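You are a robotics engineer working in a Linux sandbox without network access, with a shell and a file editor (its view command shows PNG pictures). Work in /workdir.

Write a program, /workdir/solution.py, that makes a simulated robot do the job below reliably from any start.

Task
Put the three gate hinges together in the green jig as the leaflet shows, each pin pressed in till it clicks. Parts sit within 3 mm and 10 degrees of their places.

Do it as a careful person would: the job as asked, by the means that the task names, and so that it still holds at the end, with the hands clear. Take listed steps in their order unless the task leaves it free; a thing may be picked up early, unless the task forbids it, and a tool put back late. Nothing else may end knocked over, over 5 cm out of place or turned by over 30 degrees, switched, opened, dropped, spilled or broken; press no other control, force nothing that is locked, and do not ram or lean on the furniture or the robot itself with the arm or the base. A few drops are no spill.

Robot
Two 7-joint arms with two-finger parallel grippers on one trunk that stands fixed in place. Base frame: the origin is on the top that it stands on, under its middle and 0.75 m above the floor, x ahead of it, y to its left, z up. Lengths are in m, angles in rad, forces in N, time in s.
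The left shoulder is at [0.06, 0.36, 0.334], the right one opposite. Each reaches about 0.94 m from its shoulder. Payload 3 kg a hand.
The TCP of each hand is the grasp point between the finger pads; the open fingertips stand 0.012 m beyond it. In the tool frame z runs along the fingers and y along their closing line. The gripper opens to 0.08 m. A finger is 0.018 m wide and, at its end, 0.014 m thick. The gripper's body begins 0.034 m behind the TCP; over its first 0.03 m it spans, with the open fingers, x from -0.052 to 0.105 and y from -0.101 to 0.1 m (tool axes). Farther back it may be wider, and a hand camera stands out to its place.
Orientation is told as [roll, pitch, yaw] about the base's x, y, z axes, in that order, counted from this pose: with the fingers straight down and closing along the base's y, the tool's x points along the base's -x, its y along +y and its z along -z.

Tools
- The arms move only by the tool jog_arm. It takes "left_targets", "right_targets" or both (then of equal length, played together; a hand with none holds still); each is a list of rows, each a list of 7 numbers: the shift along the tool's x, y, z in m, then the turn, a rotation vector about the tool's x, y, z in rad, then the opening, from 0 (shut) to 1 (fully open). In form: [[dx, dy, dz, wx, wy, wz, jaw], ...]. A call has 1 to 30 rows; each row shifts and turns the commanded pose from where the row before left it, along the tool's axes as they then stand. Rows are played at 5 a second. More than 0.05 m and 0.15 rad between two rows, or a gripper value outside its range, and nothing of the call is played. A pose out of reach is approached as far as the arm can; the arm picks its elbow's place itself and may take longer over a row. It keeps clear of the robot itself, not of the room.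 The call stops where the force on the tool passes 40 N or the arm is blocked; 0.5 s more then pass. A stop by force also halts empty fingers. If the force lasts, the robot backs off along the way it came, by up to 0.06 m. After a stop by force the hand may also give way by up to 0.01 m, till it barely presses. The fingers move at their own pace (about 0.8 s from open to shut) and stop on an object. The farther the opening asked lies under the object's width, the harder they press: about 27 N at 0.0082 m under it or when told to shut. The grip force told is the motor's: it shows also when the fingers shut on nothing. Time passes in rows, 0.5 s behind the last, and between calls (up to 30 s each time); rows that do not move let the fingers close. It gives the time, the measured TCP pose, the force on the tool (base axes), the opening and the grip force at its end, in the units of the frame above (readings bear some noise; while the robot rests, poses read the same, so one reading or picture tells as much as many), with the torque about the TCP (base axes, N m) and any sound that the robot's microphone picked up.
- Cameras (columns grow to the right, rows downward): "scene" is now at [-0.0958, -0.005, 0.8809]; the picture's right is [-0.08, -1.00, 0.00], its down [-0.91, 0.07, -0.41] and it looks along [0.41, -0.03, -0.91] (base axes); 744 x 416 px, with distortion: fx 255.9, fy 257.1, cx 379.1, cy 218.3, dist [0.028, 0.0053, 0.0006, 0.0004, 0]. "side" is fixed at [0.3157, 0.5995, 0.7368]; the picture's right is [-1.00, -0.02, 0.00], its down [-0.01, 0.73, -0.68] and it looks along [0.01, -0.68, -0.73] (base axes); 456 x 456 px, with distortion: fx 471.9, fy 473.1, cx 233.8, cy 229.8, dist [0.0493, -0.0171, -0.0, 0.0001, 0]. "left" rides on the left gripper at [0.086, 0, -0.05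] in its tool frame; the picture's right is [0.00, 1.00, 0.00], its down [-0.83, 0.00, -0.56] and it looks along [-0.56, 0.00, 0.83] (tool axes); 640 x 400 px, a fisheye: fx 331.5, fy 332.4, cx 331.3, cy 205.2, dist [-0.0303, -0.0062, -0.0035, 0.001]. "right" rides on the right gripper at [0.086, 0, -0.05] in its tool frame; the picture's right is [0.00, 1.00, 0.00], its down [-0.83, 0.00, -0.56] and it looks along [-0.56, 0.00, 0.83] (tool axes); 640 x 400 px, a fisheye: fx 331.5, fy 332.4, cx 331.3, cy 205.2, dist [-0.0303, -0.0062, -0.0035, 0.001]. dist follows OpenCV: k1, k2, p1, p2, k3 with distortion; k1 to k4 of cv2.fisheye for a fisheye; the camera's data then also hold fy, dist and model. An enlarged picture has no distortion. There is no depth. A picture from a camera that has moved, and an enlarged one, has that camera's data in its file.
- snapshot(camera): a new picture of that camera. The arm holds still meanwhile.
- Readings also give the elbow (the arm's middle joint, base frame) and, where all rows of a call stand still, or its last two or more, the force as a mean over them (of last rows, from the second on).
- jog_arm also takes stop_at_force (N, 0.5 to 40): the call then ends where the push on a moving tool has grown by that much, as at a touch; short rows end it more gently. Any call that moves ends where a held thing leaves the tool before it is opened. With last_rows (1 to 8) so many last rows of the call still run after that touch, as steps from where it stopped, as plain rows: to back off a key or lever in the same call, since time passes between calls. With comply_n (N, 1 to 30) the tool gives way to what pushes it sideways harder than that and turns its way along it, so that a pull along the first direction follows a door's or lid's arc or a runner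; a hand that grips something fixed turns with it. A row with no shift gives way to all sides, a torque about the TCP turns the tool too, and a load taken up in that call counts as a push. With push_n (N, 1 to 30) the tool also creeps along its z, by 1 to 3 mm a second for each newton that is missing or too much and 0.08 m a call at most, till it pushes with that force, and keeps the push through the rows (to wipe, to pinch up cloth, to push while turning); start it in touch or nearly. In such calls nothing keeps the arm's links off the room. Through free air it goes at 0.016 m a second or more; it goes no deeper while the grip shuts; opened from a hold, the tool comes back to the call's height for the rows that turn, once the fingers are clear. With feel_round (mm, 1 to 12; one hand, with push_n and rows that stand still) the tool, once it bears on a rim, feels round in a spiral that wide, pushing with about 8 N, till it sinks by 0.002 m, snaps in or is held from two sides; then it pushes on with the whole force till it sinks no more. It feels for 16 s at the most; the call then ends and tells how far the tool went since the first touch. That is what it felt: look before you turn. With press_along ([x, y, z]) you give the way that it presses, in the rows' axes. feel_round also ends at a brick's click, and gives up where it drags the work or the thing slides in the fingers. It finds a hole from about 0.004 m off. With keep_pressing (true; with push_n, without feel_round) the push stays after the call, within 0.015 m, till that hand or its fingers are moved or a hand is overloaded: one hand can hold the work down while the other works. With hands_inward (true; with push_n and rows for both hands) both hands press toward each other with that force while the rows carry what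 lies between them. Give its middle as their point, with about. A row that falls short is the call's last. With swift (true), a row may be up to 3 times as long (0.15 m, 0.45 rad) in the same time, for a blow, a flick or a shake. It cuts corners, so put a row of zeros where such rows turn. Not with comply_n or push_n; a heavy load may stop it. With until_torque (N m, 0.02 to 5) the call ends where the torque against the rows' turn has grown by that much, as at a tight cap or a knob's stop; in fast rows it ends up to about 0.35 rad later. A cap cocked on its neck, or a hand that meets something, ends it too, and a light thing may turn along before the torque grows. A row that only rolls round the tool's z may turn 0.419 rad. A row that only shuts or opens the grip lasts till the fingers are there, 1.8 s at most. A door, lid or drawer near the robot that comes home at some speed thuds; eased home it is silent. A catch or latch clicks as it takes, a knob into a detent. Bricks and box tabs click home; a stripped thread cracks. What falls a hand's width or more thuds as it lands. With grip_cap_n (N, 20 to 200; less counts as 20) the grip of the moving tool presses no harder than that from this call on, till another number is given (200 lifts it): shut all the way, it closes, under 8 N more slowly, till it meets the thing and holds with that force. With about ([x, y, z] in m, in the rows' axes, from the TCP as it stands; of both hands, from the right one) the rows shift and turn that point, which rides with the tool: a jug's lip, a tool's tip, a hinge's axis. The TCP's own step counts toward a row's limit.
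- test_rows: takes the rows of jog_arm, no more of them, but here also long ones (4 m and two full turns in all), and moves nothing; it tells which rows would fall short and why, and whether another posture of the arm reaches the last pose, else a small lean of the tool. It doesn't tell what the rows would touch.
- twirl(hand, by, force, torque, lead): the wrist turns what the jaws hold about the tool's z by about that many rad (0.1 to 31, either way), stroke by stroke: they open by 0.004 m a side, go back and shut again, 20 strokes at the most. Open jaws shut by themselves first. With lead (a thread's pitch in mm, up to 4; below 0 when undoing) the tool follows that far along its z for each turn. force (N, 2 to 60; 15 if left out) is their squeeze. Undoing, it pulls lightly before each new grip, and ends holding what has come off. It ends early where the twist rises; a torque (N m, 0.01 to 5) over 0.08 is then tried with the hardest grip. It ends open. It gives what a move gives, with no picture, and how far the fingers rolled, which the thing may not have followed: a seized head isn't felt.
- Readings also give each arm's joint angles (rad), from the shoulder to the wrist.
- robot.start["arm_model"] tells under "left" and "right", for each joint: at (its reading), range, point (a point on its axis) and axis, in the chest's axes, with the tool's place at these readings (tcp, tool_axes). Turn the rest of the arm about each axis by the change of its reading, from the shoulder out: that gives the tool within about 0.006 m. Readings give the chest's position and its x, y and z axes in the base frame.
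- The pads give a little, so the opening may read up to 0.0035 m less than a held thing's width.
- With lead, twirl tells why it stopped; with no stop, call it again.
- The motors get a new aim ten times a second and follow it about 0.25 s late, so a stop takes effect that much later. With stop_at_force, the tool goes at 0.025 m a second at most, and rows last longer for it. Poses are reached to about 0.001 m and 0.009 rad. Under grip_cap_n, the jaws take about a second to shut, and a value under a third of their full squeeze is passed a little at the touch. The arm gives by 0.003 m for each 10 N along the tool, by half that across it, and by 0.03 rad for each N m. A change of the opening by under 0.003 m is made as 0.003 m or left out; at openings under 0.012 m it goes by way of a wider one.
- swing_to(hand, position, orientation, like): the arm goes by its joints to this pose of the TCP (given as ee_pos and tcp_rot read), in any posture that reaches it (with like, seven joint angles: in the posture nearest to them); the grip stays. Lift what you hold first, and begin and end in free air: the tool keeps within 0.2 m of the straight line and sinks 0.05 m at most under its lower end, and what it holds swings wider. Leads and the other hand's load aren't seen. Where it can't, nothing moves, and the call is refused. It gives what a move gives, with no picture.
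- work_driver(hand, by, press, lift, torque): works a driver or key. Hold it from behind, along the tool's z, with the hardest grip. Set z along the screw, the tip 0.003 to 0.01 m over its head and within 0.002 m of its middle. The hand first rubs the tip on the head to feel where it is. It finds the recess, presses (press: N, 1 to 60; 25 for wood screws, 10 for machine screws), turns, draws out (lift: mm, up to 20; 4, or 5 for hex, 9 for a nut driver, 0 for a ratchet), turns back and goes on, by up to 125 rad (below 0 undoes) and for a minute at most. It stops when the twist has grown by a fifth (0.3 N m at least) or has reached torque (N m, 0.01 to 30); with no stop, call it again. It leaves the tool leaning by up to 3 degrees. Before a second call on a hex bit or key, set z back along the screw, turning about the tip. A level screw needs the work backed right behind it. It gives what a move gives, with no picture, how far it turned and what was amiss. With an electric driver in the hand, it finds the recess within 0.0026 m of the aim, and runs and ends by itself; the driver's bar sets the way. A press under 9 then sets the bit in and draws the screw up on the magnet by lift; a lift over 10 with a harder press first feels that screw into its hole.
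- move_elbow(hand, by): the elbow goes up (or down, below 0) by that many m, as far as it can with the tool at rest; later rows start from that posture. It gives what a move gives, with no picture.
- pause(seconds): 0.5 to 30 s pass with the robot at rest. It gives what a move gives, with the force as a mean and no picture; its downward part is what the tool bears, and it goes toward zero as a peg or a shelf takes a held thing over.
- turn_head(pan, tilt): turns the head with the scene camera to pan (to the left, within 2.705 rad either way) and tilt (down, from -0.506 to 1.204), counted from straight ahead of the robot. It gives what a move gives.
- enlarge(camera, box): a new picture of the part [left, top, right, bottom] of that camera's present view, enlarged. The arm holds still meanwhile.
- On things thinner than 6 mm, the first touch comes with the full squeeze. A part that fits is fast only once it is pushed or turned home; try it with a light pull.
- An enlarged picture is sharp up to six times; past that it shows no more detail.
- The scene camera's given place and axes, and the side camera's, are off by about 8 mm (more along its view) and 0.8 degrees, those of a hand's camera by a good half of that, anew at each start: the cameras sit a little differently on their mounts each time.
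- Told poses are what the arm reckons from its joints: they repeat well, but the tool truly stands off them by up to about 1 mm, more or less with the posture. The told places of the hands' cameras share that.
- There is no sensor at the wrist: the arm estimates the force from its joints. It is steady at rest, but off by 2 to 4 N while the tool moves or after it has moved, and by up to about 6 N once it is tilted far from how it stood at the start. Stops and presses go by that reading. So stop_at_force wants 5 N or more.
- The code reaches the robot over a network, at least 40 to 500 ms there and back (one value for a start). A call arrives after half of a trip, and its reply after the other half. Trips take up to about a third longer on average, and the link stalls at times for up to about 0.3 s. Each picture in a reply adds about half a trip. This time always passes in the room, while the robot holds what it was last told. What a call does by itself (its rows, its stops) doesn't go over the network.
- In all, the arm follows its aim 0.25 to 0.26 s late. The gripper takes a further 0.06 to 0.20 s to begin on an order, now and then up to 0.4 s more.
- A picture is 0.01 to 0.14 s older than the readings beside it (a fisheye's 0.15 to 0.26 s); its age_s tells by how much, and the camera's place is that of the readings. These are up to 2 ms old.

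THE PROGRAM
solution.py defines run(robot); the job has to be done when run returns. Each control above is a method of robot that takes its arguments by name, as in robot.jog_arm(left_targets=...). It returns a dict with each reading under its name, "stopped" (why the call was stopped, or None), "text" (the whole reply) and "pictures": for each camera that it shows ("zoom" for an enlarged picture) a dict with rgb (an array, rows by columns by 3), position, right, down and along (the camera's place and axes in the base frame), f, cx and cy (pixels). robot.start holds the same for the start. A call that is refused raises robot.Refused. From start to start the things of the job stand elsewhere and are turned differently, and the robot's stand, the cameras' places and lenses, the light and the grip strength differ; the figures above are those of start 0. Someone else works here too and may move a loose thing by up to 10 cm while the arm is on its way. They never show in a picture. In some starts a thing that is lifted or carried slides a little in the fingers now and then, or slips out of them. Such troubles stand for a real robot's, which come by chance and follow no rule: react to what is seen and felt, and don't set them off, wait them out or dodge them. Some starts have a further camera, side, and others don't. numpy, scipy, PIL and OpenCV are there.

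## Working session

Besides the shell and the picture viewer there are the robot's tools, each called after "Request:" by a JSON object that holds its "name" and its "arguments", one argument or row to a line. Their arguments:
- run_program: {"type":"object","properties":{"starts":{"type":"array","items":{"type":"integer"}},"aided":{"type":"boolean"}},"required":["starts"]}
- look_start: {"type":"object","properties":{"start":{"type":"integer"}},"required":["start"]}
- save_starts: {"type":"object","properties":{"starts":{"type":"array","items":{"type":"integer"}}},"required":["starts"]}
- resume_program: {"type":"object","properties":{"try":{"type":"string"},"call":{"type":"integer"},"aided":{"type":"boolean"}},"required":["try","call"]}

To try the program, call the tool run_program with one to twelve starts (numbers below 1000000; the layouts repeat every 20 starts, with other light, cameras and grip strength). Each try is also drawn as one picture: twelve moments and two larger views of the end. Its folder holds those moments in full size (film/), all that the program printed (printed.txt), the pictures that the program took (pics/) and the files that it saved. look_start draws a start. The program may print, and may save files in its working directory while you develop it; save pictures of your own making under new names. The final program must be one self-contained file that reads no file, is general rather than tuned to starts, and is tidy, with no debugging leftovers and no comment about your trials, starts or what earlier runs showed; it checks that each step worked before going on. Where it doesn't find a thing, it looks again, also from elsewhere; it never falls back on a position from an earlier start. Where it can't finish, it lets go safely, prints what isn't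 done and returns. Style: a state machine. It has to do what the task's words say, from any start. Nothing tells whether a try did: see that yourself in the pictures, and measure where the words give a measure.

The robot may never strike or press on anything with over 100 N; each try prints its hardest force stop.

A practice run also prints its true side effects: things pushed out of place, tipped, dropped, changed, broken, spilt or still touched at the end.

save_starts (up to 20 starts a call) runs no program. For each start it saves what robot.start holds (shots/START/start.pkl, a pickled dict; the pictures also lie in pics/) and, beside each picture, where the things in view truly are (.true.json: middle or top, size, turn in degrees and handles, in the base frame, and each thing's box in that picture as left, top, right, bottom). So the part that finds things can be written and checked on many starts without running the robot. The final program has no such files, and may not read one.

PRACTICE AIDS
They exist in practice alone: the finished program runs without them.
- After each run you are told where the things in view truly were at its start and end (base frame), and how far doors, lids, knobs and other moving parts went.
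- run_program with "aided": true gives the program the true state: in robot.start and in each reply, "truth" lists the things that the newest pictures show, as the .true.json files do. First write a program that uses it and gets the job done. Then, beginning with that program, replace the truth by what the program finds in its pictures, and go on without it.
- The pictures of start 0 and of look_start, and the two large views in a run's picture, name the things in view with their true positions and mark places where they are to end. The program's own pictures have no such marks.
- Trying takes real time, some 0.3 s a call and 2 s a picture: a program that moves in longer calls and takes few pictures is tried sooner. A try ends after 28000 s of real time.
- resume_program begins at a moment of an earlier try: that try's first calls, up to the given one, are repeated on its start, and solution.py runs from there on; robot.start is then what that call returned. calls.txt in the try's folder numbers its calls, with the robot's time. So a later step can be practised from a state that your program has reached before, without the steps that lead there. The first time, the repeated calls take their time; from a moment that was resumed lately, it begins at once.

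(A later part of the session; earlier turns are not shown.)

```bash
cd /workdir && cat src/i_pilot.py src/j_scout.py harness2.py harness.py drop1.py
```

```text
# ---------------------------------------------------------------- choosing postures and ways

Stance = namedtuple("Stance", "cost slack hand joints park tool")
LEAST_SLACK = -0.002


def stances(hand, now, tools, lift, boxes, opening):
    """Postures lift above any of the tool poses, from which the hand can go straight down to it; best first.

    now holds the present joint angles of both arms. The other arm is parked elsewhere where that helps."""
    found = [postures(hand, tool, 90) for tool in tools]
    goals, joints = np.repeat(tools, [len(rows) for rows in found], 0), np.concatenate(found)
    usable = (joint_room(joints) > GAP_JOINT) & (np.abs(joints[:, 0]) < 2.2)
    goals, joints, result = goals[usable], joints[usable], []
    effort = 0.02 * np.abs(joints - now[hand]).sum(1) + 0.12 * joints[:, 4] ** 2 + 2 * np.maximum(0, joints[:, 3] - 2.8)

    def cramp(slack):
        return 100 * np.maximum(0, 0.015 - slack) + 200 * np.maximum(0, 0.006 - slack)

    for index, park in enumerate([now[OTHER[hand]], *REST_POSTURES] if len(joints) else []):
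        space = Space(hand, park, boxes, finger_balls(opening))
        slack = space.slack(joints)
        best = np.argsort(effort + cramp(slack))[:30]
        best = best[slack[best] > LEAST_SLACK]
        if len(best):
            tracks = glide(hand, joints[best], pose(lift * UP) @ goals[best])
            slack = space.slack(tracks.reshape(-1, 7)).reshape(len(best), -1).min(1)
            haste = np.abs(np.diff(tracks, axis=1)).max((1, 2))
            costs = effort[best] + cramp(slack) + 3 * haste + 0.2 * (index > 0)
            result += [Stance(cost, room, hand, track[-1], park, goal)
                       for cost, room, track, goal, pace in zip(costs, slack, tracks, goals[best], haste)
                       if room > LEAST_SLACK and pace < 0.25]
        if any(stance.slack > 0.013 for stance in result):
            break
        if index == 0 and Space(hand, None, boxes, space.extra).slack(joints).max() < max(
                [LEAST_SLACK] + [stance.slack + 0.002 for stance in result]):
            break
    return sorted(result, key=lambda stance: stance.cost)


class Pilot:
    """Brings a hand from one place of work to the next."""

    def __init__(self, rig, bench):
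        self.rig, self.bench = rig, bench
        self.load = {hand: np.zeros((0, 4)) for hand in HANDS}

    def stances(self, hand, tools, lift=0.0, without=(), opening=FULL_OPENING):
        now = {each: self.rig.joints(each) for each in HANDS}
        return stances(hand, now, tools, lift, self.bench.boxes(without), opening)

    def travel(self, hand, joints):
        """Swing an arm to a posture, round the things and the other arm."""
        extra = np.r_[finger_balls(self.rig.opening(hand)), self.load[hand]]
        for _ in range(3):
            if np.abs(self.rig.joints(hand) - joints).max() < 0.03:
                return
            space = Space(hand, self.rig.joints(OTHER[hand]), self.bench.boxes(), extra, boldness=0.5)
            way = space.route(self.rig.joints(hand), joints)
            if way is None:
                raise Trouble(f"the {hand} arm has no free way")
            if all(self.rig.swing(hand, posture) < 0.25 or posture is way[-1] for posture in way):
                return
        raise Trouble(f"the {hand} arm does not follow its way")

    def take_up(self, choices):
        """Go to the first of the stances that the robot accepts."""
        trouble = Trouble("no posture reaches the place")
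        for _ in range(5):
            if not choices:
                break
            stance = choices[0]
            try:
                if Space(OTHER[stance.hand], self.rig.joints(stance.hand), [], finger_balls(FULL_OPENING)).slack(stance.park) < 0:
                    self.travel(stance.hand, REST_POSTURES[0])
                self.travel(OTHER[stance.hand], stance.park)
                self.travel(stance.hand, stance.joints)
                if self.rig.reaches(stance.hand, stance.tool):
                    self.rig.call("pause", seconds=0.5)
                    return stance
            except Slipped:
                raise
            except Trouble as error:
                trouble = error
            choices = [other for other in choices if np.abs(other.joints - stance.joints).max() > 0.3]
        raise trouble


class Eyes:
    """The hand cameras."""

    def __init__(self, rig):
        pictures = rig.robot.start["pictures"]
        self.rig, self.told = rig, {hand: inverse(rig.tool(hand)) @ camera_pose(pictures[hand]) for hand in HANDS}
        self.mount = dict(self.told)
        self.lens = {hand: self.view_of(hand, pictures[hand]) for hand in HANDS}

    def view_of(self, hand, picture):
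        return View(picture, self.told[hand], self.mount[hand], self.rig.opening(hand))

    def part_of(self, hand, box):
        return self.view_of(hand, self.rig.call("enlarge", camera=hand, box=[int(value) for value in box])["pictures"]["zoom"])

    def tiles(self, hand, side=150):
        """Enlarged views of the middle of the picture, above the fingers."""
        left = self.lens[hand].centre[0] - 1.5 * side
        return [self.part_of(hand, (left + i * side, j * side, left + (i + 1) * side, (j + 1) * side))
                for i, j in product(range(3), range(2))]

    def whole(self, hand):
        return self.view_of(hand, self.rig.call("snapshot", camera=hand)["pictures"][hand])

    def close(self, hand, points, margin=0.006):
        """An enlarged view of the points, with a margin round them."""
        lens = self.lens[hand]
        points = np.reshape(points, (-1, 1, 3)) + margin * np.r_[np.eye(3), -np.eye(3)]
        pixels = lens.pixels(apply(inverse(self.rig.tool(hand) @ self.mount[hand]), points.reshape(-1, 3)))
        low, high = np.clip(pixels.min(0), 0, lens.size), np.clip(pixels.max(0), 0, lens.size)
        half = np.clip((high - low).max() / 2, 54, lens.size.min() / 2)
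        middle = np.clip((low + high) / 2, half, lens.size - half)
        return self.part_of(hand, (*(middle - half), *(middle + half)))


# ---------------------------------------------------------------- finding things

SEEN = 0.35
ROUGHLY = (0.008, 0.008, 0.005, 0.008, 0.008, 0.03)
OVERVIEW_HEIGHT = 0.36
SCAN_PLACES = (("right", 0.23, -0.25), ("right", 0.31, -0.4), ("left", 0.31, 0.12), ("left", 0.23, 0.28))
MORE_PLACES = (("right", 0.33, -0.2), ("right", 0.22, -0.45), ("right", 0.28, -0.05),
               ("left", 0.2, 0.1), ("left", 0.35, 0.35))


def sightings(plans, part, shape, levels, area, count=8):
    """Where the part may stand upright, each place with how well the views bear it out."""
    found, tilt = [], 0.004 if part.reach else 0.01
    for _, frame in sweep(plans, shape, [standing(0, 0, level) for level in levels], area, count) if plans else []:
        if any(apart(frame, lead) < 4 * MM for lead in part.false_leads):
            continue
        near = [plan for plan in plans if plan.covers(around(frame[:3, 3], 0.07))]
        found.append(max((confirm(near, part.shape if part.reach else shape, frame @ standing(0, 0, 0, yaw),
                                  np.array([MM, MM, 0.7 * MM, tilt, tilt, 0.03 * (part.reach > 0)]))
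                          for yaw in (blade_yaws(near, part.size, frame) if part.reach and near else [0.0])),
                         key=lambda fit: fit[0]))
    return found


def share_out(parts, found):
    """Give each part one of its sightings, no two of them at one place. Gives shares and frames."""
    places, table = [], {}
    for row, fits in enumerate(found):
        for share, frame in sorted(fits, key=lambda fit: fit[0]):
            column = next((i for i, place in enumerate(places) if apart(place, frame) < 0.015), len(places))
            places[column:column + 1] = places[column:column + 1] or [frame]
            table[row, column] = share, frame
    shares = np.zeros((len(parts), len(places)))
    for cell, (share, _) in table.items():
        shares[cell] = share
    cells = zip(*linear_sum_assignment(shares, maximize=True))
    return {parts[cell[0]]: table[cell] for cell in cells if cell in table}


class Scout:
    """Looks over the top with the hand cameras and keeps the bench up to date."""

    def __init__(self, pilot, eyes):
        self.pilot, self.eyes, self.rig, self.bench = pilot, eyes, pilot.rig, pilot.bench
        self.overview = []

    def view_from(self, hand, tools):
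        self.pilot.take_up(self.pilot.stances(hand, tools))
        return self.eyes.whole(hand)

    def hover(self, hands, place, distance, heading=0.0):
        """Bring one of the hands' cameras to look down on a place; gives that hand."""
        choices = []
        for hand, (pitch, cost) in product(hands, ((0.43, 0.0), (0.15, 0.3))):
            tools = [tool_down((0, 0, 0), heading + by, pitch) for by in (0, -0.3, 0.3)]
            aim = self.eyes.mount[hand] @ pose(distance * unit(np.array([0, -0.17, 1])))
            tools = [shifted(tool, (*place[:2], 0) - (tool @ aim)[:3, 3]) for tool in tools]
            choices += [stance._replace(cost=stance.cost + cost) for stance in self.pilot.stances(hand, tools)]
        return self.pilot.take_up(sorted(choices, key=lambda stance: stance.cost)).hand

    def scan(self, hands, place, distance=0.36, heading=0.0):
        """Plans of the top round a place; none where no camera gets there."""
        try:
            hand = self.hover(hands, place, distance, heading)
        except Trouble:
            return []
        return [Plan(view, 0.8 * MM) for view in self.eyes.tiles(hand)]

    def survey(self, aside):
        """Find the leaflet and the jig, from high above."""
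        for hand in HANDS:
            tool = self.rig.tool(hand)
            self.rig.jog(hand, shifted(tool, max(0, OVERVIEW_HEIGHT + 0.01 - tool[2, 3]) * UP), strides=0.04)
        self.overview = [(hand, self.view_from(hand, [tool_down((0.36, side * aside, OVERVIEW_HEIGHT), 0, pitch)]))
                         for (hand, side), pitch in product(zip(HANDS, (1, -1)), (0, 0.45))]
        self.find_jig([view for _, view in self.overview])
        self.find_leaflet()

    def find_leaflet(self):
        for hand, view in self.overview:
            view.mount = self.eyes.mount[hand]
        plans = [Plan(view, 4 * MM, margin=0.5) for _, view in self.overview]
        rests = [standing(0, 0, 0, yaw) for yaw in np.radians(np.arange(-45, 46, 1.5))]
        (merit, frame), = sweep(plans, leaflet_shape(), rests, np.array([(0.25, -0.45), (0.62, 0.45)]), 1, tile=2)
        if merit < 0.12:
            raise Trouble("the leaflet is not in sight")
        self.bench.leaflet = frame

    def find_jig(self, views):
        bench, groups = self.bench, []
        for frame in green_plates([Plan(view, 2 * MM) for view in views]):
            screens = [(part.shape, frame @ part.seat) for part in bench.parts if part.seated]
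            fits = [locate([view], bench.jig_shape, frame, ROUGHLY, screens, grain=1.5 * MM) for view in views]
            groups.append((sum(share for _, share in fits), frame, [fit for fit, share in fits if share > SEEN]))
        _, frame, fits = max(groups, key=lambda group: group[0])
        if not fits:
            raise Trouble("the jig is not in sight")
        x, y, _, _, _, by = np.mean([difference(frame, fit) for fit in fits], 0)
        bench.place_jig(nudged(frame, np.array([x, y, 0, 0, 0, by])))

    def find_jig_again(self):
        """Look for the jig round its last place; gives the hand that stays above it."""
        place = self.bench.jig[:3, 3]
        views = []
        for aside, heading in ((-0.06, 0.5), (0.03, -0.5)):
            hand = self.hover(HANDS, (max(place[0], 0.24), place[1] + aside), 0.38, heading)
            views.append(self.eyes.whole(hand))
        self.find_jig(views)
        return hand

    def calibrate(self, hand):
        """Find how the camera truly sits on the hand, by looking at the jig from three sides."""
        bench, eyes, seen = self.bench, self.eyes, []
        for along, yaw in ((-0.045, 0.4), (0.045, 2.5), (0, -1.7)):
            tools = [tool_down(apply(bench.jig, (0, along, 0.14)), yaw + by) for by in (-0.35, 0, 0.35)]
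            try:
                whole = self.view_from(hand, tools)
            except Trouble:
                continue
            frame, _ = locate([whole], bench.jig_shape, bench.jig, ROUGHLY, grain=1.5 * MM)
            views = [eyes.close(hand, apply(frame, rectangle(-0.035, 0.04, y - 0.02, y + 0.02, 0.02))) for y in SOCKETS[::2, 1]]
            frame, share = locate(views, bench.jig_shape, frame, (MM, MM, 2 * MM, 0.005, 0.005, 0.005))
            if share > SEEN:
                seen.append((views[0].tool, inverse(views[0].camera) @ frame))
        if len(seen) < 2:
            raise Trouble(f"the {hand} camera does not find the jig")

        def mount(values):
            return eyes.told[hand] @ nudged(np.eye(4), values[:6])

        def gaps(values):
            jig = nudged(bench.jig, values[6:])
            misses = [difference(jig, tool @ mount(values) @ local) * (1, 1, 1, 0.1, 0.1, 0.1) for tool, local in seen]
            return np.concatenate([*misses, values[8:11] * (10, 1, 1), values[3:6] * 0.01]) / MM

        values = least_squares(gaps, np.zeros(12)).x
        eyes.mount[hand] = mount(values)
        bench.place_jig(nudged(bench.jig, values[6:]))

    def find_parts(self):
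        """Find the parts that are still on their boards."""
        bench, plans = self.bench, []
        parts = [part for part in bench.parts if not part.seated]
        area = np.array([WORK_AREA[0], (min(WORK_AREA[1, 0], bench.leaflet[0, 3] + 0.05), WORK_AREA[1, 1])])
        for places, heading in ((SCAN_PLACES, 0.0), (MORE_PLACES, 0.6)):
            for hand, x, y in places:
                plans += self.scan([hand], (x, y), heading=heading * np.sign(y))
            found = share_out(parts, [sightings(plans, part, part.core, [part.store_level], area) for part in parts])
            found = {part: standing(*frame[:2, 3], part.store_level, yaw_of(frame))
                     for part, (share, frame) in found.items() if share > 0.25}
            if len(found) == len(parts):
                break
        moves = [frame[:3, 3] - part.home[:3, 3] for part, frame in found.items() if not part.reach and part.home is not None]
        if moves and bench.pin_block is not None:
            bench.pin_block = shifted(bench.pin_block, np.median(moves, 0))
        for part in parts:
            part.frame, part.home = found.get(part), found.get(part, part.home)
        pins = np.array([frame[:2, 3] for part, frame in found.items() if part.kind == "pin"])
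        if len(pins) == 3:
            across = np.linalg.svd(pins - pins.mean(0))[2][1]
            across *= np.sign(across[0])
            bench.pin_block = standing(*pins.mean(0), 0, np.arctan2(-across[0], across[1]))
        bench.surveyed = True

    def search(self, part, place):
        """Look for a part round the place where it was missed, then all over the top."""
        bench, plans = self.bench, []
        close = [(HANDS, (max(place[0], 0.22), place[1] + aside), 0.3, heading) for aside, heading in ((0.04, 0.4), (-0.04, -0.6))]
        wide = [([hand], (x, y), 0.36, 0.0) for hand, x, y in SCAN_PLACES + MORE_PLACES]
        taken = [other.frame for other in bench.parts if other is not part and other.frame is not None and not other.seated]
        for scans, area in ((close, around(place, 0.14)), (wide, WORK_AREA)):
            for scan in scans:
                plans += self.scan(*scan)
            seat = bench.jig @ part.seat
            found = sightings(plans, part, part.core, [part.store_level], area, 4)
            found += sightings(plans, part, part.core if part.reach else part.shape, [0, BOARD_TOP, PIN_BLOCK_TOP], area)
            found += sightings(plans, part, part.core, seat[2, 3] + part.hang_heights(), around(seat[:3, 3], 0.003), 1)
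            found = [(share, frame) for share, frame in found
                     if share > 0.3 and all(apart(frame, other) > 0.012 for other in taken)]
            if found:
                return part.upright(max(found, key=lambda fit: fit[0])[1])
        raise Trouble(f"the {part.name} is nowhere in sight")


# ---- development spy (not part of the final program)
KEEP_RGB=True; VERBOSE=True
def mm(d): return '[%s | %s]'%(' '.join('%.1f'%(v*1000) for v in d[:3]),' '.join('%.1f'%np.degrees(v) for v in d[3:]))
import sys as _sys
_locate=locate
def locate(views,shape,frame,*a,**k):
    f,q=_locate(views,shape,frame,*a,**k); who=_sys._getframe(1).f_code.co_name
    if who not in('see_held','see_in_jig'): print('#',who,mm(difference(frame,f)),'q %.2f'%q)
    else: _Q.append(q)
    return f,q
_Q=[]
_sh=Job.see_held
def _see_held(self):
    b=self.held; _Q.clear()
    try: _sh(self)
    finally: print('# see_held',mm(difference(b,self.held)),'q %.2f'%max(_Q+[0]),len(_Q))
Job.see_held=_see_held
def _traced(name):
    f=getattr(Job,name)
    def g(self):
        if name=='approach': print('=====',self.part.name,np.round(self.part.frame[:3,3],4),'%.0f'%np.degrees(yaw_of(self.part.frame)))
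        elif name!='next_part': print('--',name)
        return f(self)
    setattr(Job,name,g)
for _s in State:
    if _s is not State.DONE: _traced(_s.name.lower())
_cg=Job.choose_grip
def _choose(self):
    c=_cg(self); print('# grip',self.grip_name,'cost %.2f slack %.0f'%(self.grip.cost+c[0].cost,c[0].slack*1e3)); return c
Job.choose_grip=_choose
_so=share_out
def share_out(parts,found):
    r=_so(parts,found)
    for p,fits in zip(parts,found): print('# found',p.name,*(('%.2f'%r[p][0],np.round(r[p][1][:3,3],4),'%.0f'%np.degrees(yaw_of(r[p][1]))) if p in r else ()),np.round(sorted(-q for q,_ in fits)[:4],2)*-1)
    return r
_nt=Bench.note
def _note(self,p,f):
    _nt(self,p,f); print("# note",p.name,None if f is None else mm(difference(self.jig@p.seat,f)),p.seated,np.round(_Q[-len(p.hang_heights()):],2))
Bench.note=_note
_lo=Job.lower
def _lower(self,*a):
    r=_lo(self,*a); print('# miss',mm(difference(self.goal,self.rig.tool(self.hand))),r); return r
Job.lower=_lower
_cal=Scout.calibrate
def _calibrate(self,h):
    _cal(self,h); d=inverse(self.eyes.told[h])@self.eyes.mount[h]; d=difference(np.eye(4),d)
    print('# mount',h,'[%s | %s]'%(' '.join('%.3f'%(v*1000) for v in d[:3]),' '.join('%.3f'%np.degrees(v) for v in d[3:])),'jig',self.bench.jig[:3,3],np.degrees(yaw_of(self.bench.jig)))
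Scout.calibrate=_calibrate


import pickle as _pickle, time as _time
np.set_printoptions(precision=4, suppress=True, linewidth=200)
class _Spy:
    def __init__(s, robot):
        s._r = robot; s.start = robot.start; s.Refused = robot.Refused; s.log = [('start', {}, robot.start)]; s.n = 0
    def __getattr__(s, name):
        f = getattr(s._r, name)
        def g(**k):
            t = _time.time(); s.n += 1
            try: r = f(**k)
            except s.Refused as e:
                print('  [%d] %s REFUSED %s' % (s.n, name, e), {a: np.round(b, 3).tolist() for a, b in k.items() if a in ('like', 'position')}); s.log.append((name, k, {'refused': str(e), 'pictures': {}})); raise
            rr = dict(r); rr['pictures'] = {c: {a: (b if a != 'rgb' else cv2.imencode('.png', b)[1]) for a, b in p.items() if a != 'rgb' or KEEP_RGB} for c, p in r.get('pictures', {}).items()}
            s.log.append((name, k, rr))
            if 'left_ee_pos' in r:
                h = s.h = k.get('hand') or ('left' if 'left_targets' in k else 'right' if 'right_targets' in k else s.__dict__.get('h', 'right'))
                opts = {a: b for a, b in k.items() if 'targets' not in a and a not in ('hand', 'position', 'orientation', 'like', 'press_along')}
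                extra = [l.split('; the commanded pose')[0] for l in r['text'].split('\n') if not l.startswith(('left_', 'right_', 'chest', 'head', 'time_s', 'stops so far')) and 'joints allow' not in l]
                dq = ' dq %.2f' % np.abs(np.array(k['like']) - r[h + '_joint angles']).max() if 'like' in k else ''
                if VERBOSE or extra or r['stopped']:
                    print('  [%d] %.0fs %s %s %s p%s r%s F%s w%s%s %s' % (s.n, r['time_s'], name, h[0], opts or '', r[h + '_ee_pos'], r[h + '_tcp_rot'], r[h + '_force'], r[h + '_gripper_width'], dq, ' | '.join(extra)))
            return r
        return g
_run = run
def run(robot):
    spy = _Spy(robot); t = _time.time()
    try: _run(spy)
    finally:
        _pickle.dump(spy.log, open('log.pkl', 'wb')); print('real time %.0f s' % (_time.time() - t)); print(' ' * 2500)

_rng=np.random.default_rng(int(abs(_sys.modules[__name__].__dict__.get('SEED',1))))
def _drop(self):
    rig,part,hand=self.rig,self.part,self.hand
    rng=np.random.default_rng(int(rig.reading['time_s']*10))
    tool=rig.tool(hand); mode='still' if rng.uniform()<.3 else 'moving'
    if mode=='moving':
        to=self.bench.jig@part.seat; d=(to[:3,3]-tool[:3,3])*(1,1,0)*rng.uniform(.3,.9)+rng.normal(size=3)*(.02,.02,0)
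        try:
            T=shifted(tool,d-0.04*unit(d)+rng.uniform(0,.03)*UP)
            self.pilot.take_up(self.pilot.stances(hand,[pose(T[:3,3],about_z(a)@T[:3,:3]) for a in np.arange(8)*np.pi/4],opening=.04))
            rig.aim[hand]=self.grip.width+.012
            rig.play(hand,rig.rows(hand,[shifted(rig.tool(hand),.08*unit(d))],.025))
        except Trouble as e: print(e)
    rig.set_opening(hand,self.grip.width+.014)
    place=rig.tool(hand)[:3,3]; self.forget_load(); part.frame=None; part.seated=False
    self.back_off()
    print('# DROP',part.name,mode,place,'call',self.rig.robot.n)
    for aside,heading in ((0.04,0.4),(-0.04,-0.6)):
        h=self.scout.hover(HANDS,(max(place[0],.22),place[1]+aside),.3,heading); self.eyes.tiles(h)
    print('# END',self.rig.robot.n)
    self.eyes.whole(h)
    part.dropped=True
    return State.NEXT_PART
Job.carry=_drop
def _next(self):
    for k in (0,4,8,11,3,7,1,5,9,6,2,10):
        part=self.bench.parts[k]
        if not hasattr(part,'dropped') and part.tries<1 and part.frame is not None:
            self.part=part; part.tries+=1; return State.APPROACH
    return State.PARK
Job.next_part=_next
```

```bash
cd /workdir && ./dev.sh && cat src/h_sight.py src/h_sweep.py
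```

```text
# ---------------------------------------------------------------- fitting shapes to pictures

DIRECTIONS = 12


def camera_pose(picture):
    axes = Rotation.from_matrix(np.array([picture[k] for k in ("right", "down", "along")], float).T)
    return pose(picture["position"], axes.as_matrix())


def sample(image, pixels):
    pixels = np.asarray(pixels, np.float32)
    values = cv2.remap(image, pixels[..., 0], pixels[..., 1], cv2.INTER_LINEAR, borderMode=cv2.BORDER_REPLICATE)
    return values.astype(np.float32)


def edge_maps(image):
    """For each direction of an edge's normal, how clearly each pixel shows such an edge (0 to 1)."""
    image = cv2.GaussianBlur(np.sqrt(image.astype(np.float32) + 10), (0, 0), 0.6)
    gx, gy = (cv2.Sobel(image, cv2.CV_32F, 1 - i, i, scale=1 / 8) for i in range(2))
    xx, xy, yy = (gx * gx).sum(2), (gx * gy).sum(2), (gy * gy).sum(2)
    size = np.sqrt(xx + yy) + 1e-6
    clear = size / (size + 0.08 + cv2.blur(size, (7, 7)))
    angle = np.arange(DIRECTIONS, dtype=np.float32)[:, None, None] * np.float32(np.pi / DIRECTIONS)
    along = (xx * np.cos(angle) ** 2 + xy * np.sin(2 * angle) + yy * np.sin(angle) ** 2) / size ** 2
    along *= along
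    return clear * (along * along * along - 0.15)


class View:
    """A picture from a hand camera, with the pose that the arm reckons for it."""

    def __init__(self, picture, told_mount, mount, opening):
        self.image = np.ascontiguousarray(picture["rgb"], np.uint8)
        self.tool = camera_pose(picture) @ inverse(told_mount)
        self.mount, self.opening = mount, opening
        self.focal = np.array([picture["f"], picture.get("fy", picture["f"])])
        self.centre = np.array([picture["cx"], picture["cy"]])
        self.fisheye = picture["dist"] if picture.get("model") == "fisheye" else None
        self.size = np.array(self.image.shape[1::-1])

    @property
    def camera(self):
        return self.tool @ self.mount

    def pixels(self, points):
        """Where points, given in the camera's frame, show in the picture."""
        if self.fisheye is None:
            return points[..., :2] / np.maximum(points[..., 2:], 1e-3) * self.focal + self.centre
        out = np.linalg.norm(points[..., :2], axis=-1, keepdims=True) + 1e-9
        angle = np.arctan2(out, points[..., 2:])
        bent = angle * np.polyval([*self.fisheye[::-1], 1], angle ** 2)
        return points[..., :2] * bent / out * self.focal + self.centre

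    def holds(self, pixels, border=3):
        return ((pixels > border) & (pixels < self.size - 1 - border)).all(-1)


class Trace:
    """The edges of a shape that a view shows, if the shape stands at a given frame."""

    def __init__(self, view, shape, frame, screens):
        self.view = view
        camera = view.camera
        eye = apply(inverse(frame), camera[:3, 3])
        points, ways = shape.outline(eye)
        local = inverse(camera) @ frame
        shown = np.flatnonzero(view.holds(view.pixels(apply(local, points))))
        shown = shown[~shape.hides(points[shown], eye, -0.1 * MM)]
        for other, place in [*screens, (gripper_shape(view.opening), view.tool)]:
            into = inverse(place) @ frame
            shown = shown[~other.hides(apply(into, points[shown]), apply(into, eye), 0.0)]
        self.shown, self.points, self.ways = shown, points[shown], ways[shown]
        self.scale = view.focal[0] / np.median(np.linalg.norm(points - eye, axis=1))

    def pixels(self, local):
        return self.view.pixels(apply(local, self.points))

    def normals(self, local):
        way = self.view.pixels(apply(local, self.points + 0.1 * MM * self.ways)) - self.pixels(local)
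        return unit(way[:, ::-1] * (1, -1))

    def offsets(self, local, reach):
        """How far across each edge point the picture shows an edge (pixels), and how clearly."""
        if not len(self.points):
            return np.zeros(0), np.zeros(0)
        pixels, normals = self.pixels(local), self.normals(local)
        reach = max(reach * self.scale, 0.9)
        pace = max(1.0, reach / 6)
        steps = pace * np.arange(-int(2.5 * reach / pace) - 5, int(2.5 * reach / pace) + 6)
        across = pixels[:, None] + steps[:, None] * normals[:, None]
        along = normals[:, None, ::-1] * (1, -1) * max(0.8, 0.2 * MM * self.scale)
        profile = sum(sample(self.view.image, across + k * along) for k in range(-2, 3)) / 5
        profile = gaussian_filter1d(profile, 1.0, axis=1, mode="nearest")
        slope = np.linalg.norm(np.gradient(profile, axis=1), axis=2) / np.sqrt(profile.mean(2) + 10)
        before, at, after = slope[:, :-2], slope[:, 1:-1], slope[:, 2:]
        floor = minimum_filter1d(slope, 9, axis=1)[:, 1:-1]
        rise = (at - floor) * ((at > before) & (at >= after))
        clear = rise ** 2 / (rise ** 2 + (0.1 + 0.15 * maximum_filter1d(slope, 9, axis=1)[:, 1:-1]) ** 2)
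        places = steps[1:-1] + pace * np.clip((after - before) / (4 * at - 2 * before - 2 * after + 1e-9), -1, 1)
        best = np.arange(len(pixels)), (clear * np.exp(-0.5 * (places / reach) ** 2)).argmax(1)
        return places[best], clear[best]


def settle(traces, locals_of, values, spreads, reaches=(0.8 * MM, 0.5 * MM, 0.3 * MM, 0.2 * MM)):
    """Adjust values till the traces lie on edges; locals_of(values) gives their frames in the cameras.

    Values are expected within spreads of zero. Gives them with the share of edge points that is borne out."""
    values = np.array(values, float)
    for reach in reaches:
        rows, gaps, weights, widths = [], [], [], []
        trials = [locals_of(values + step) for step in np.diag(np.full(len(values), 1e-5))]
        for i, (trace, local) in enumerate(zip(traces, locals_of(values))):
            gap, clear = trace.offsets(local, reach)
            moves = np.stack([trace.pixels(trial[i]) for trial in trials], 2) - trace.pixels(local)[..., None]
            rows.append(np.einsum("ni,nij->nj", trace.normals(local), moves) / 1e-5 / trace.scale)
            gaps.append(gap / trace.scale)
            weights.append(clear)
            widths.append(np.full(len(gap), 0.6 / trace.scale))
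        rows, gaps, weights, widths = map(np.concatenate, (rows, gaps, weights, widths))
        step = np.zeros(len(values))
        for narrowing in (1.0, 0.7, 0.5, 0.5):
            width = np.maximum(reach * narrowing, widths)
            weight = weights / (1 + ((gaps - rows @ step) / width) ** 2) ** 2 / (4 * width) ** 2
            normal = rows.T @ (weight[:, None] * rows) + np.diag(spreads ** -2.0)
            step = np.linalg.solve(normal, rows.T @ (weight * gaps) - values / spreads ** 2)
        values = values + step
    borne = weights * np.exp(-0.5 * ((gaps - rows @ step) / np.maximum(0.15 * MM, widths)) ** 2)
    return values, borne.sum() / max(len(borne), 30)


def likely_shifts(traces, locals_of, spreads, grain, count):
    """The few sets of values, within about twice their spreads, that best lay the traces on edges."""
    origin, random, tables = np.zeros(len(spreads)), np.random.default_rng(0), []
    trials = [locals_of(step * 0.1) for step in np.diag(spreads)]
    for i, (trace, local) in enumerate(zip(traces, locals_of(origin))):
        shrink = min(1.0, 1 / (grain * trace.scale))
        maps = edge_maps(cv2.resize(trace.view.image, None, fx=shrink, fy=shrink, interpolation=cv2.INTER_AREA))
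        normals, pixels = trace.normals(local), trace.pixels(local)
        layer = np.round(np.arctan2(normals[:, 1], normals[:, 0]) * DIRECTIONS / np.pi).astype(int) % DIRECTIONS
        moves = np.stack([trace.pixels(trial[i]) - pixels for trial in trials]) * 10 * shrink
        tables.append((np.pad(maps, ((0, 0), (1, 1), (1, 1))), layer, (pixels + 0.5) * shrink + 1, moves))

    def merits(shifts):
        total = 0.0
        for maps, layer, pixels, moves in tables:
            places = (pixels + np.tensordot(shifts, moves, 1)).astype(int)
            columns, rows = np.clip(places[..., 0], 0, maps.shape[2] - 1), np.clip(places[..., 1], 0, maps.shape[1] - 1)
            total = total + maps[layer, rows, columns].sum(1)
        return total / max(30, sum(len(table[1]) for table in tables)) - 0.004 * (shifts ** 2).sum(1)

    moves = np.concatenate([table[3] for table in tables], 1).reshape(len(spreads), -1)
    metric = moves @ moves.T / max(1, moves.shape[1] / 2)
    blur = np.linalg.cholesky(np.linalg.inv(metric + np.eye(len(spreads))))
    shifts = random.normal(size=(4000, len(spreads))) * random.uniform(0.3, 1.5, (4000, 1))
    for keep, wander in ((200, 2.0), (100, 1.0), (60, 0.5)):
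        shifts = shifts[np.argsort(-merits(shifts))[:keep]]
        near = np.repeat(shifts, 10, 0)
        shifts = np.r_[shifts, near + wander * random.normal(size=near.shape) @ blur.T]
    found = []
    for shift in shifts[np.argsort(-merits(shifts))]:
        if len(found) < count and all((shift - other) @ metric @ (shift - other) > 1 for other in found):
            found.append(shift)
    return [shift * spreads for shift in found]


def locate(views, shape, frame, spreads, screens=(), pivot=None, grain=0.7 * MM):
    """The frame near the given one in which the views best show the shape, and how well they do (0 to 1).

    spreads tell how far off it may be: three shifts along, then three turns about, the axes of the pivot."""
    spreads, pivot = np.maximum(spreads, 1e-6), pose(frame[:3, 3]) if pivot is None else pivot
    on_pivot = inverse(pivot) @ frame

    def placed(values):
        return pivot @ pose(values[:3], turn(values[3:])) @ on_pivot

    def locals_of(values):
        return [inverse(view.camera) @ placed(values) for view in views]

    def traces_at(values):
        return [Trace(view, shape, placed(values), screens) for view in views]

    origin = np.zeros(6)
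    traces = traces_at(origin)
    if sum(len(trace.points) for trace in traces) < 10:
        return frame, 0.0
    fits = [settle(traces_at(values), locals_of, values, spreads)
            for values in likely_shifts(traces, locals_of, spreads, grain, 4)]
    fits.append(settle(traces, locals_of, origin, spreads))
    values, _ = max(fits, key=lambda fit: fit[1] - 0.004 * ((fit[0] / spreads) ** 2).sum())
    values, share = settle(traces_at(values), locals_of, values, spreads, (0.3 * MM, 0.2 * MM, 0.2 * MM))
    return placed(values), share


# ---------------------------------------------------------------- searching the top

WORK_AREA = np.array([(0.04, -0.62), (0.58, 0.54)])


def around(place, reach):
    return np.clip([place[:2] - reach, place[:2] + reach], *WORK_AREA)


def grid(area, grain):
    x, y = (np.arange(low, high + grain, grain) for low, high in area.T)
    return np.stack(np.broadcast_arrays(x[:, None], y, 0.0), -1)


class Plan:
    """A view as it lies on the top when cast there from the camera, and its edges."""

    def __init__(self, view, grain, margin=0.12):
        self.view, self.eye, self.grain = view, view.camera[:3, 3], grain
        area = WORK_AREA + ((-margin,), (margin,))
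        coarse = grid(area, 0.01)
        shown = coarse[self.project(coarse)[1], :2]
        area = np.array([shown.min(0) - 0.01, shown.max(0) + 0.01] if len(shown) else [area[0], area[0] + 0.03])
        self.corner, coarse = area[0], grid(area, 4 * grain)
        pixels, self.shown = self.project(grid(area, grain))
        eye, rays = view.mount[:3, 3], apply(inverse(view.tool), coarse.reshape(-1, 3)) - view.mount[:3, 3]
        hidden = gripper_shape(view.opening).hides(eye + 0.17 * unit(rays), eye, 0.003).reshape(coarse.shape[:2])
        self.shown &= ~np.kron(hidden, np.ones((4, 4), bool))[:self.shown.shape[0], :self.shown.shape[1]]
        image = sample(cv2.GaussianBlur(view.image, (0, 0), 0.3 * max(1.0, grain * view.focal[0] / self.eye[2])), pixels)
        self.image, self.percent = image.astype(np.uint8), np.rint(100 * edge_maps(image) * self.shown).astype(np.int8)

    def project(self, places):
        points = apply(inverse(self.view.camera), places)
        pixels = self.view.pixels(points)
        return pixels, self.view.holds(pixels) & (unit(points)[..., 2] > 0.55)

    def cast(self, points):
        """Rows and columns of the plan on which points fall."""
        stretch = self.eye[2] / np.maximum(self.eye[2] - points[..., 2:], 0.02)
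        return (self.eye[:2] + stretch * (points - self.eye)[..., :2] - self.corner) / self.grain

    def cells(self, points):
        cells = np.clip(self.cast(points) + 0.5, 0, np.array(self.shown.shape) - 1).astype(int)
        return cells[..., 0], cells[..., 1]

    def shows(self, points):
        return self.shown[self.cells(points)]

    def covers(self, area):
        places = grid(area, 0.02)
        return self.shows(np.r_[places, places + 0.06 * UP]).any()

    def layers(self, points, ways):
        """Which of the edge maps suits each edge point."""
        way = self.cast(points + 0.1 * MM * ways) - self.cast(points)
        return np.round(np.arctan2(-way[..., 1], way[..., 0]) * DIRECTIONS / np.pi).astype(int) % DIRECTIONS

    def tally(self, shape, frame, dx, dy, most=100):
        """For the shape at each shift from frame: how well its edges are borne out, and what share is in sight."""
        eye = apply(inverse(frame), self.eye)
        points, ways = shape.outline(eye)
        seen = np.flatnonzero(~shape.hides(points, eye, -0.1 * MM))
        seen = seen[np.linspace(0, len(seen) - 1, min(most, len(seen))).astype(int)]
        places = apply(frame, points[seen])
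        cells, layer = self.cast(places), self.layers(places, ways[seen] @ frame[:3, :3].T)
        rate = (self.cast(places + (1, 0, 0)) - cells)[:, :1]
        rows, columns = (np.clip(cells[:, i, None] + rate * shift + 0.5, 0, self.shown.shape[i] - 1).astype(int)
                         for i, shift in enumerate((dx, dy)))
        total = np.zeros((len(dx), len(dy)), np.int16)
        for index, down, across in zip(layer, rows, columns):
            total += self.percent[index].take(down, 0).take(across, 1)
        return total / (100 * len(seen)), self.shown[rows[::5, :, None], columns[::5, None]].mean(0)


def sweep(plans, shape, rests, area, count, tile=0.09):
    """The likeliest frames of a shape that lies like one of the rests, shifted to anywhere in the area."""
    grain, found = plans[0].grain, []
    xs, ys = (np.array_split(np.arange(low, high + 1e-6, grain), 1 + int((high - low) / tile)) for low, high in area.T)
    for x, y in product(xs, ys):
        middle = np.array([x.mean(), y.mean(), 0])
        near = [plan for plan in plans if plan.covers(np.array([(x[0], y[0]), (x[-1], y[-1])]) + ((-0.02,), (0.02,)))]
        for rest in rests if near else []:
            merit, sight = np.sum([plan.tally(shape, shifted(rest, middle), x - middle[0], y - middle[1]) for plan in near], 0)
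            merit /= sight + 0.7
            peaks = np.argwhere(merit == cv2.dilate(merit, np.ones((7, 7))))
            for i, j in peaks[np.argsort(-merit[tuple(peaks.T)])[:3]]:
                found.append((merit[i, j], rest, (x[i], y[j], 0)))
    result = []
    for merit, rest, shift in sorted(found, key=lambda each: -each[0])[:60 * count]:
        frame = shifted(rest, shift)
        if len(result) < count and all(np.abs(difference(frame, other) / ((0.008,) * 3 + (0.5,) * 3)).max() > 1 for _, other in result):
            result.append((merit, frame))
    return result


def blade_yaws(plans, size, frame, count=2):
    """The likeliest directions of a blade whose barrel stands at the frame."""
    yaws, edges = np.radians(np.arange(0, 360, 1.5)), np.concatenate(with_blade(Shape(), size).edges)
    points, ways = (edges[:, i:i + 3] @ transposed(about_z(yaws)) for i in (0, 3))
    points = points + frame[:3, 3]
    merit = sum(plan.percent[(plan.layers(points, ways), *plan.cells(points))].mean(1) for plan in plans)
    merit = merit / (0.7 + sum(plan.shows(points).mean(1) for plan in plans))
    peaks = np.flatnonzero(merit == maximum_filter1d(merit, 7, mode="wrap"))
    return yaws[peaks[np.argsort(-merit[peaks])[:count]]]


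def confirm(plans, shape, frame, spreads, screens=()):
    """How well the views, each by itself, show a shape near a frame (0 to 1), and where they put it."""
    steps, weights, count = [np.zeros(6)], [1.0], 40
    for plan in plans:
        trace = Trace(plan.view, shape, frame, screens) if plan.covers(around(frame[:3, 3], 0.05)) else None
        if trace and len(trace.points) >= 20:
            into = inverse(plan.view.camera)
            step, share = settle([trace], lambda values: [into @ nudged(frame, values)], np.zeros(6), np.maximum(spreads, 1e-6))
            steps.append(step)
            weights.append(share * len(trace.points))
            count += len(trace.points)
    return sum(weights) / count, nudged(frame, np.average(steps, 0, weights))


def green_plates(plans):
    """The likeliest frames of the jig's plate, each way round, by its colour alone."""
    grain, middle = 2.5 * MM, np.r_[WORK_AREA.mean(0), PLATE_TOP]
    places, found = grid(np.array([(-0.65, -0.65), (0.65, 0.65)]), grain), []
    green, sight = np.zeros((2, *places.shape[:2]), np.float32)
    for plan in plans:
        colour, shown = sample(plan.image, plan.cast(places + middle)[..., ::-1]) + 10, plan.shows(places + middle)
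        green += shown * np.clip(1 - colour[..., ::2].max(2) / colour[..., 1], 0, 0.25)
        sight += shown
    green, size = green / np.maximum(sight, 1), (2 * JIG_HALF[::-1] / grain).astype(int) | 1
    for yaw in np.radians(np.arange(0, 180, 2)):
        turned = sample(green, (places @ about_z(yaw).T - places[0, 0])[..., 1::-1] / grain)
        merit = 2 * cv2.boxFilter(turned, -1, size, normalize=False) - cv2.boxFilter(turned, -1, size + 8, normalize=False)
        best = np.unravel_index(merit.argmax(), merit.shape)
        found.append((merit[best], *(middle + about_z(yaw) @ places[best])[:2], yaw))
    _, x, y, yaw = max(found)
    return [standing(x, y, 0, yaw + half_turn) for half_turn in (0, np.pi)]
```

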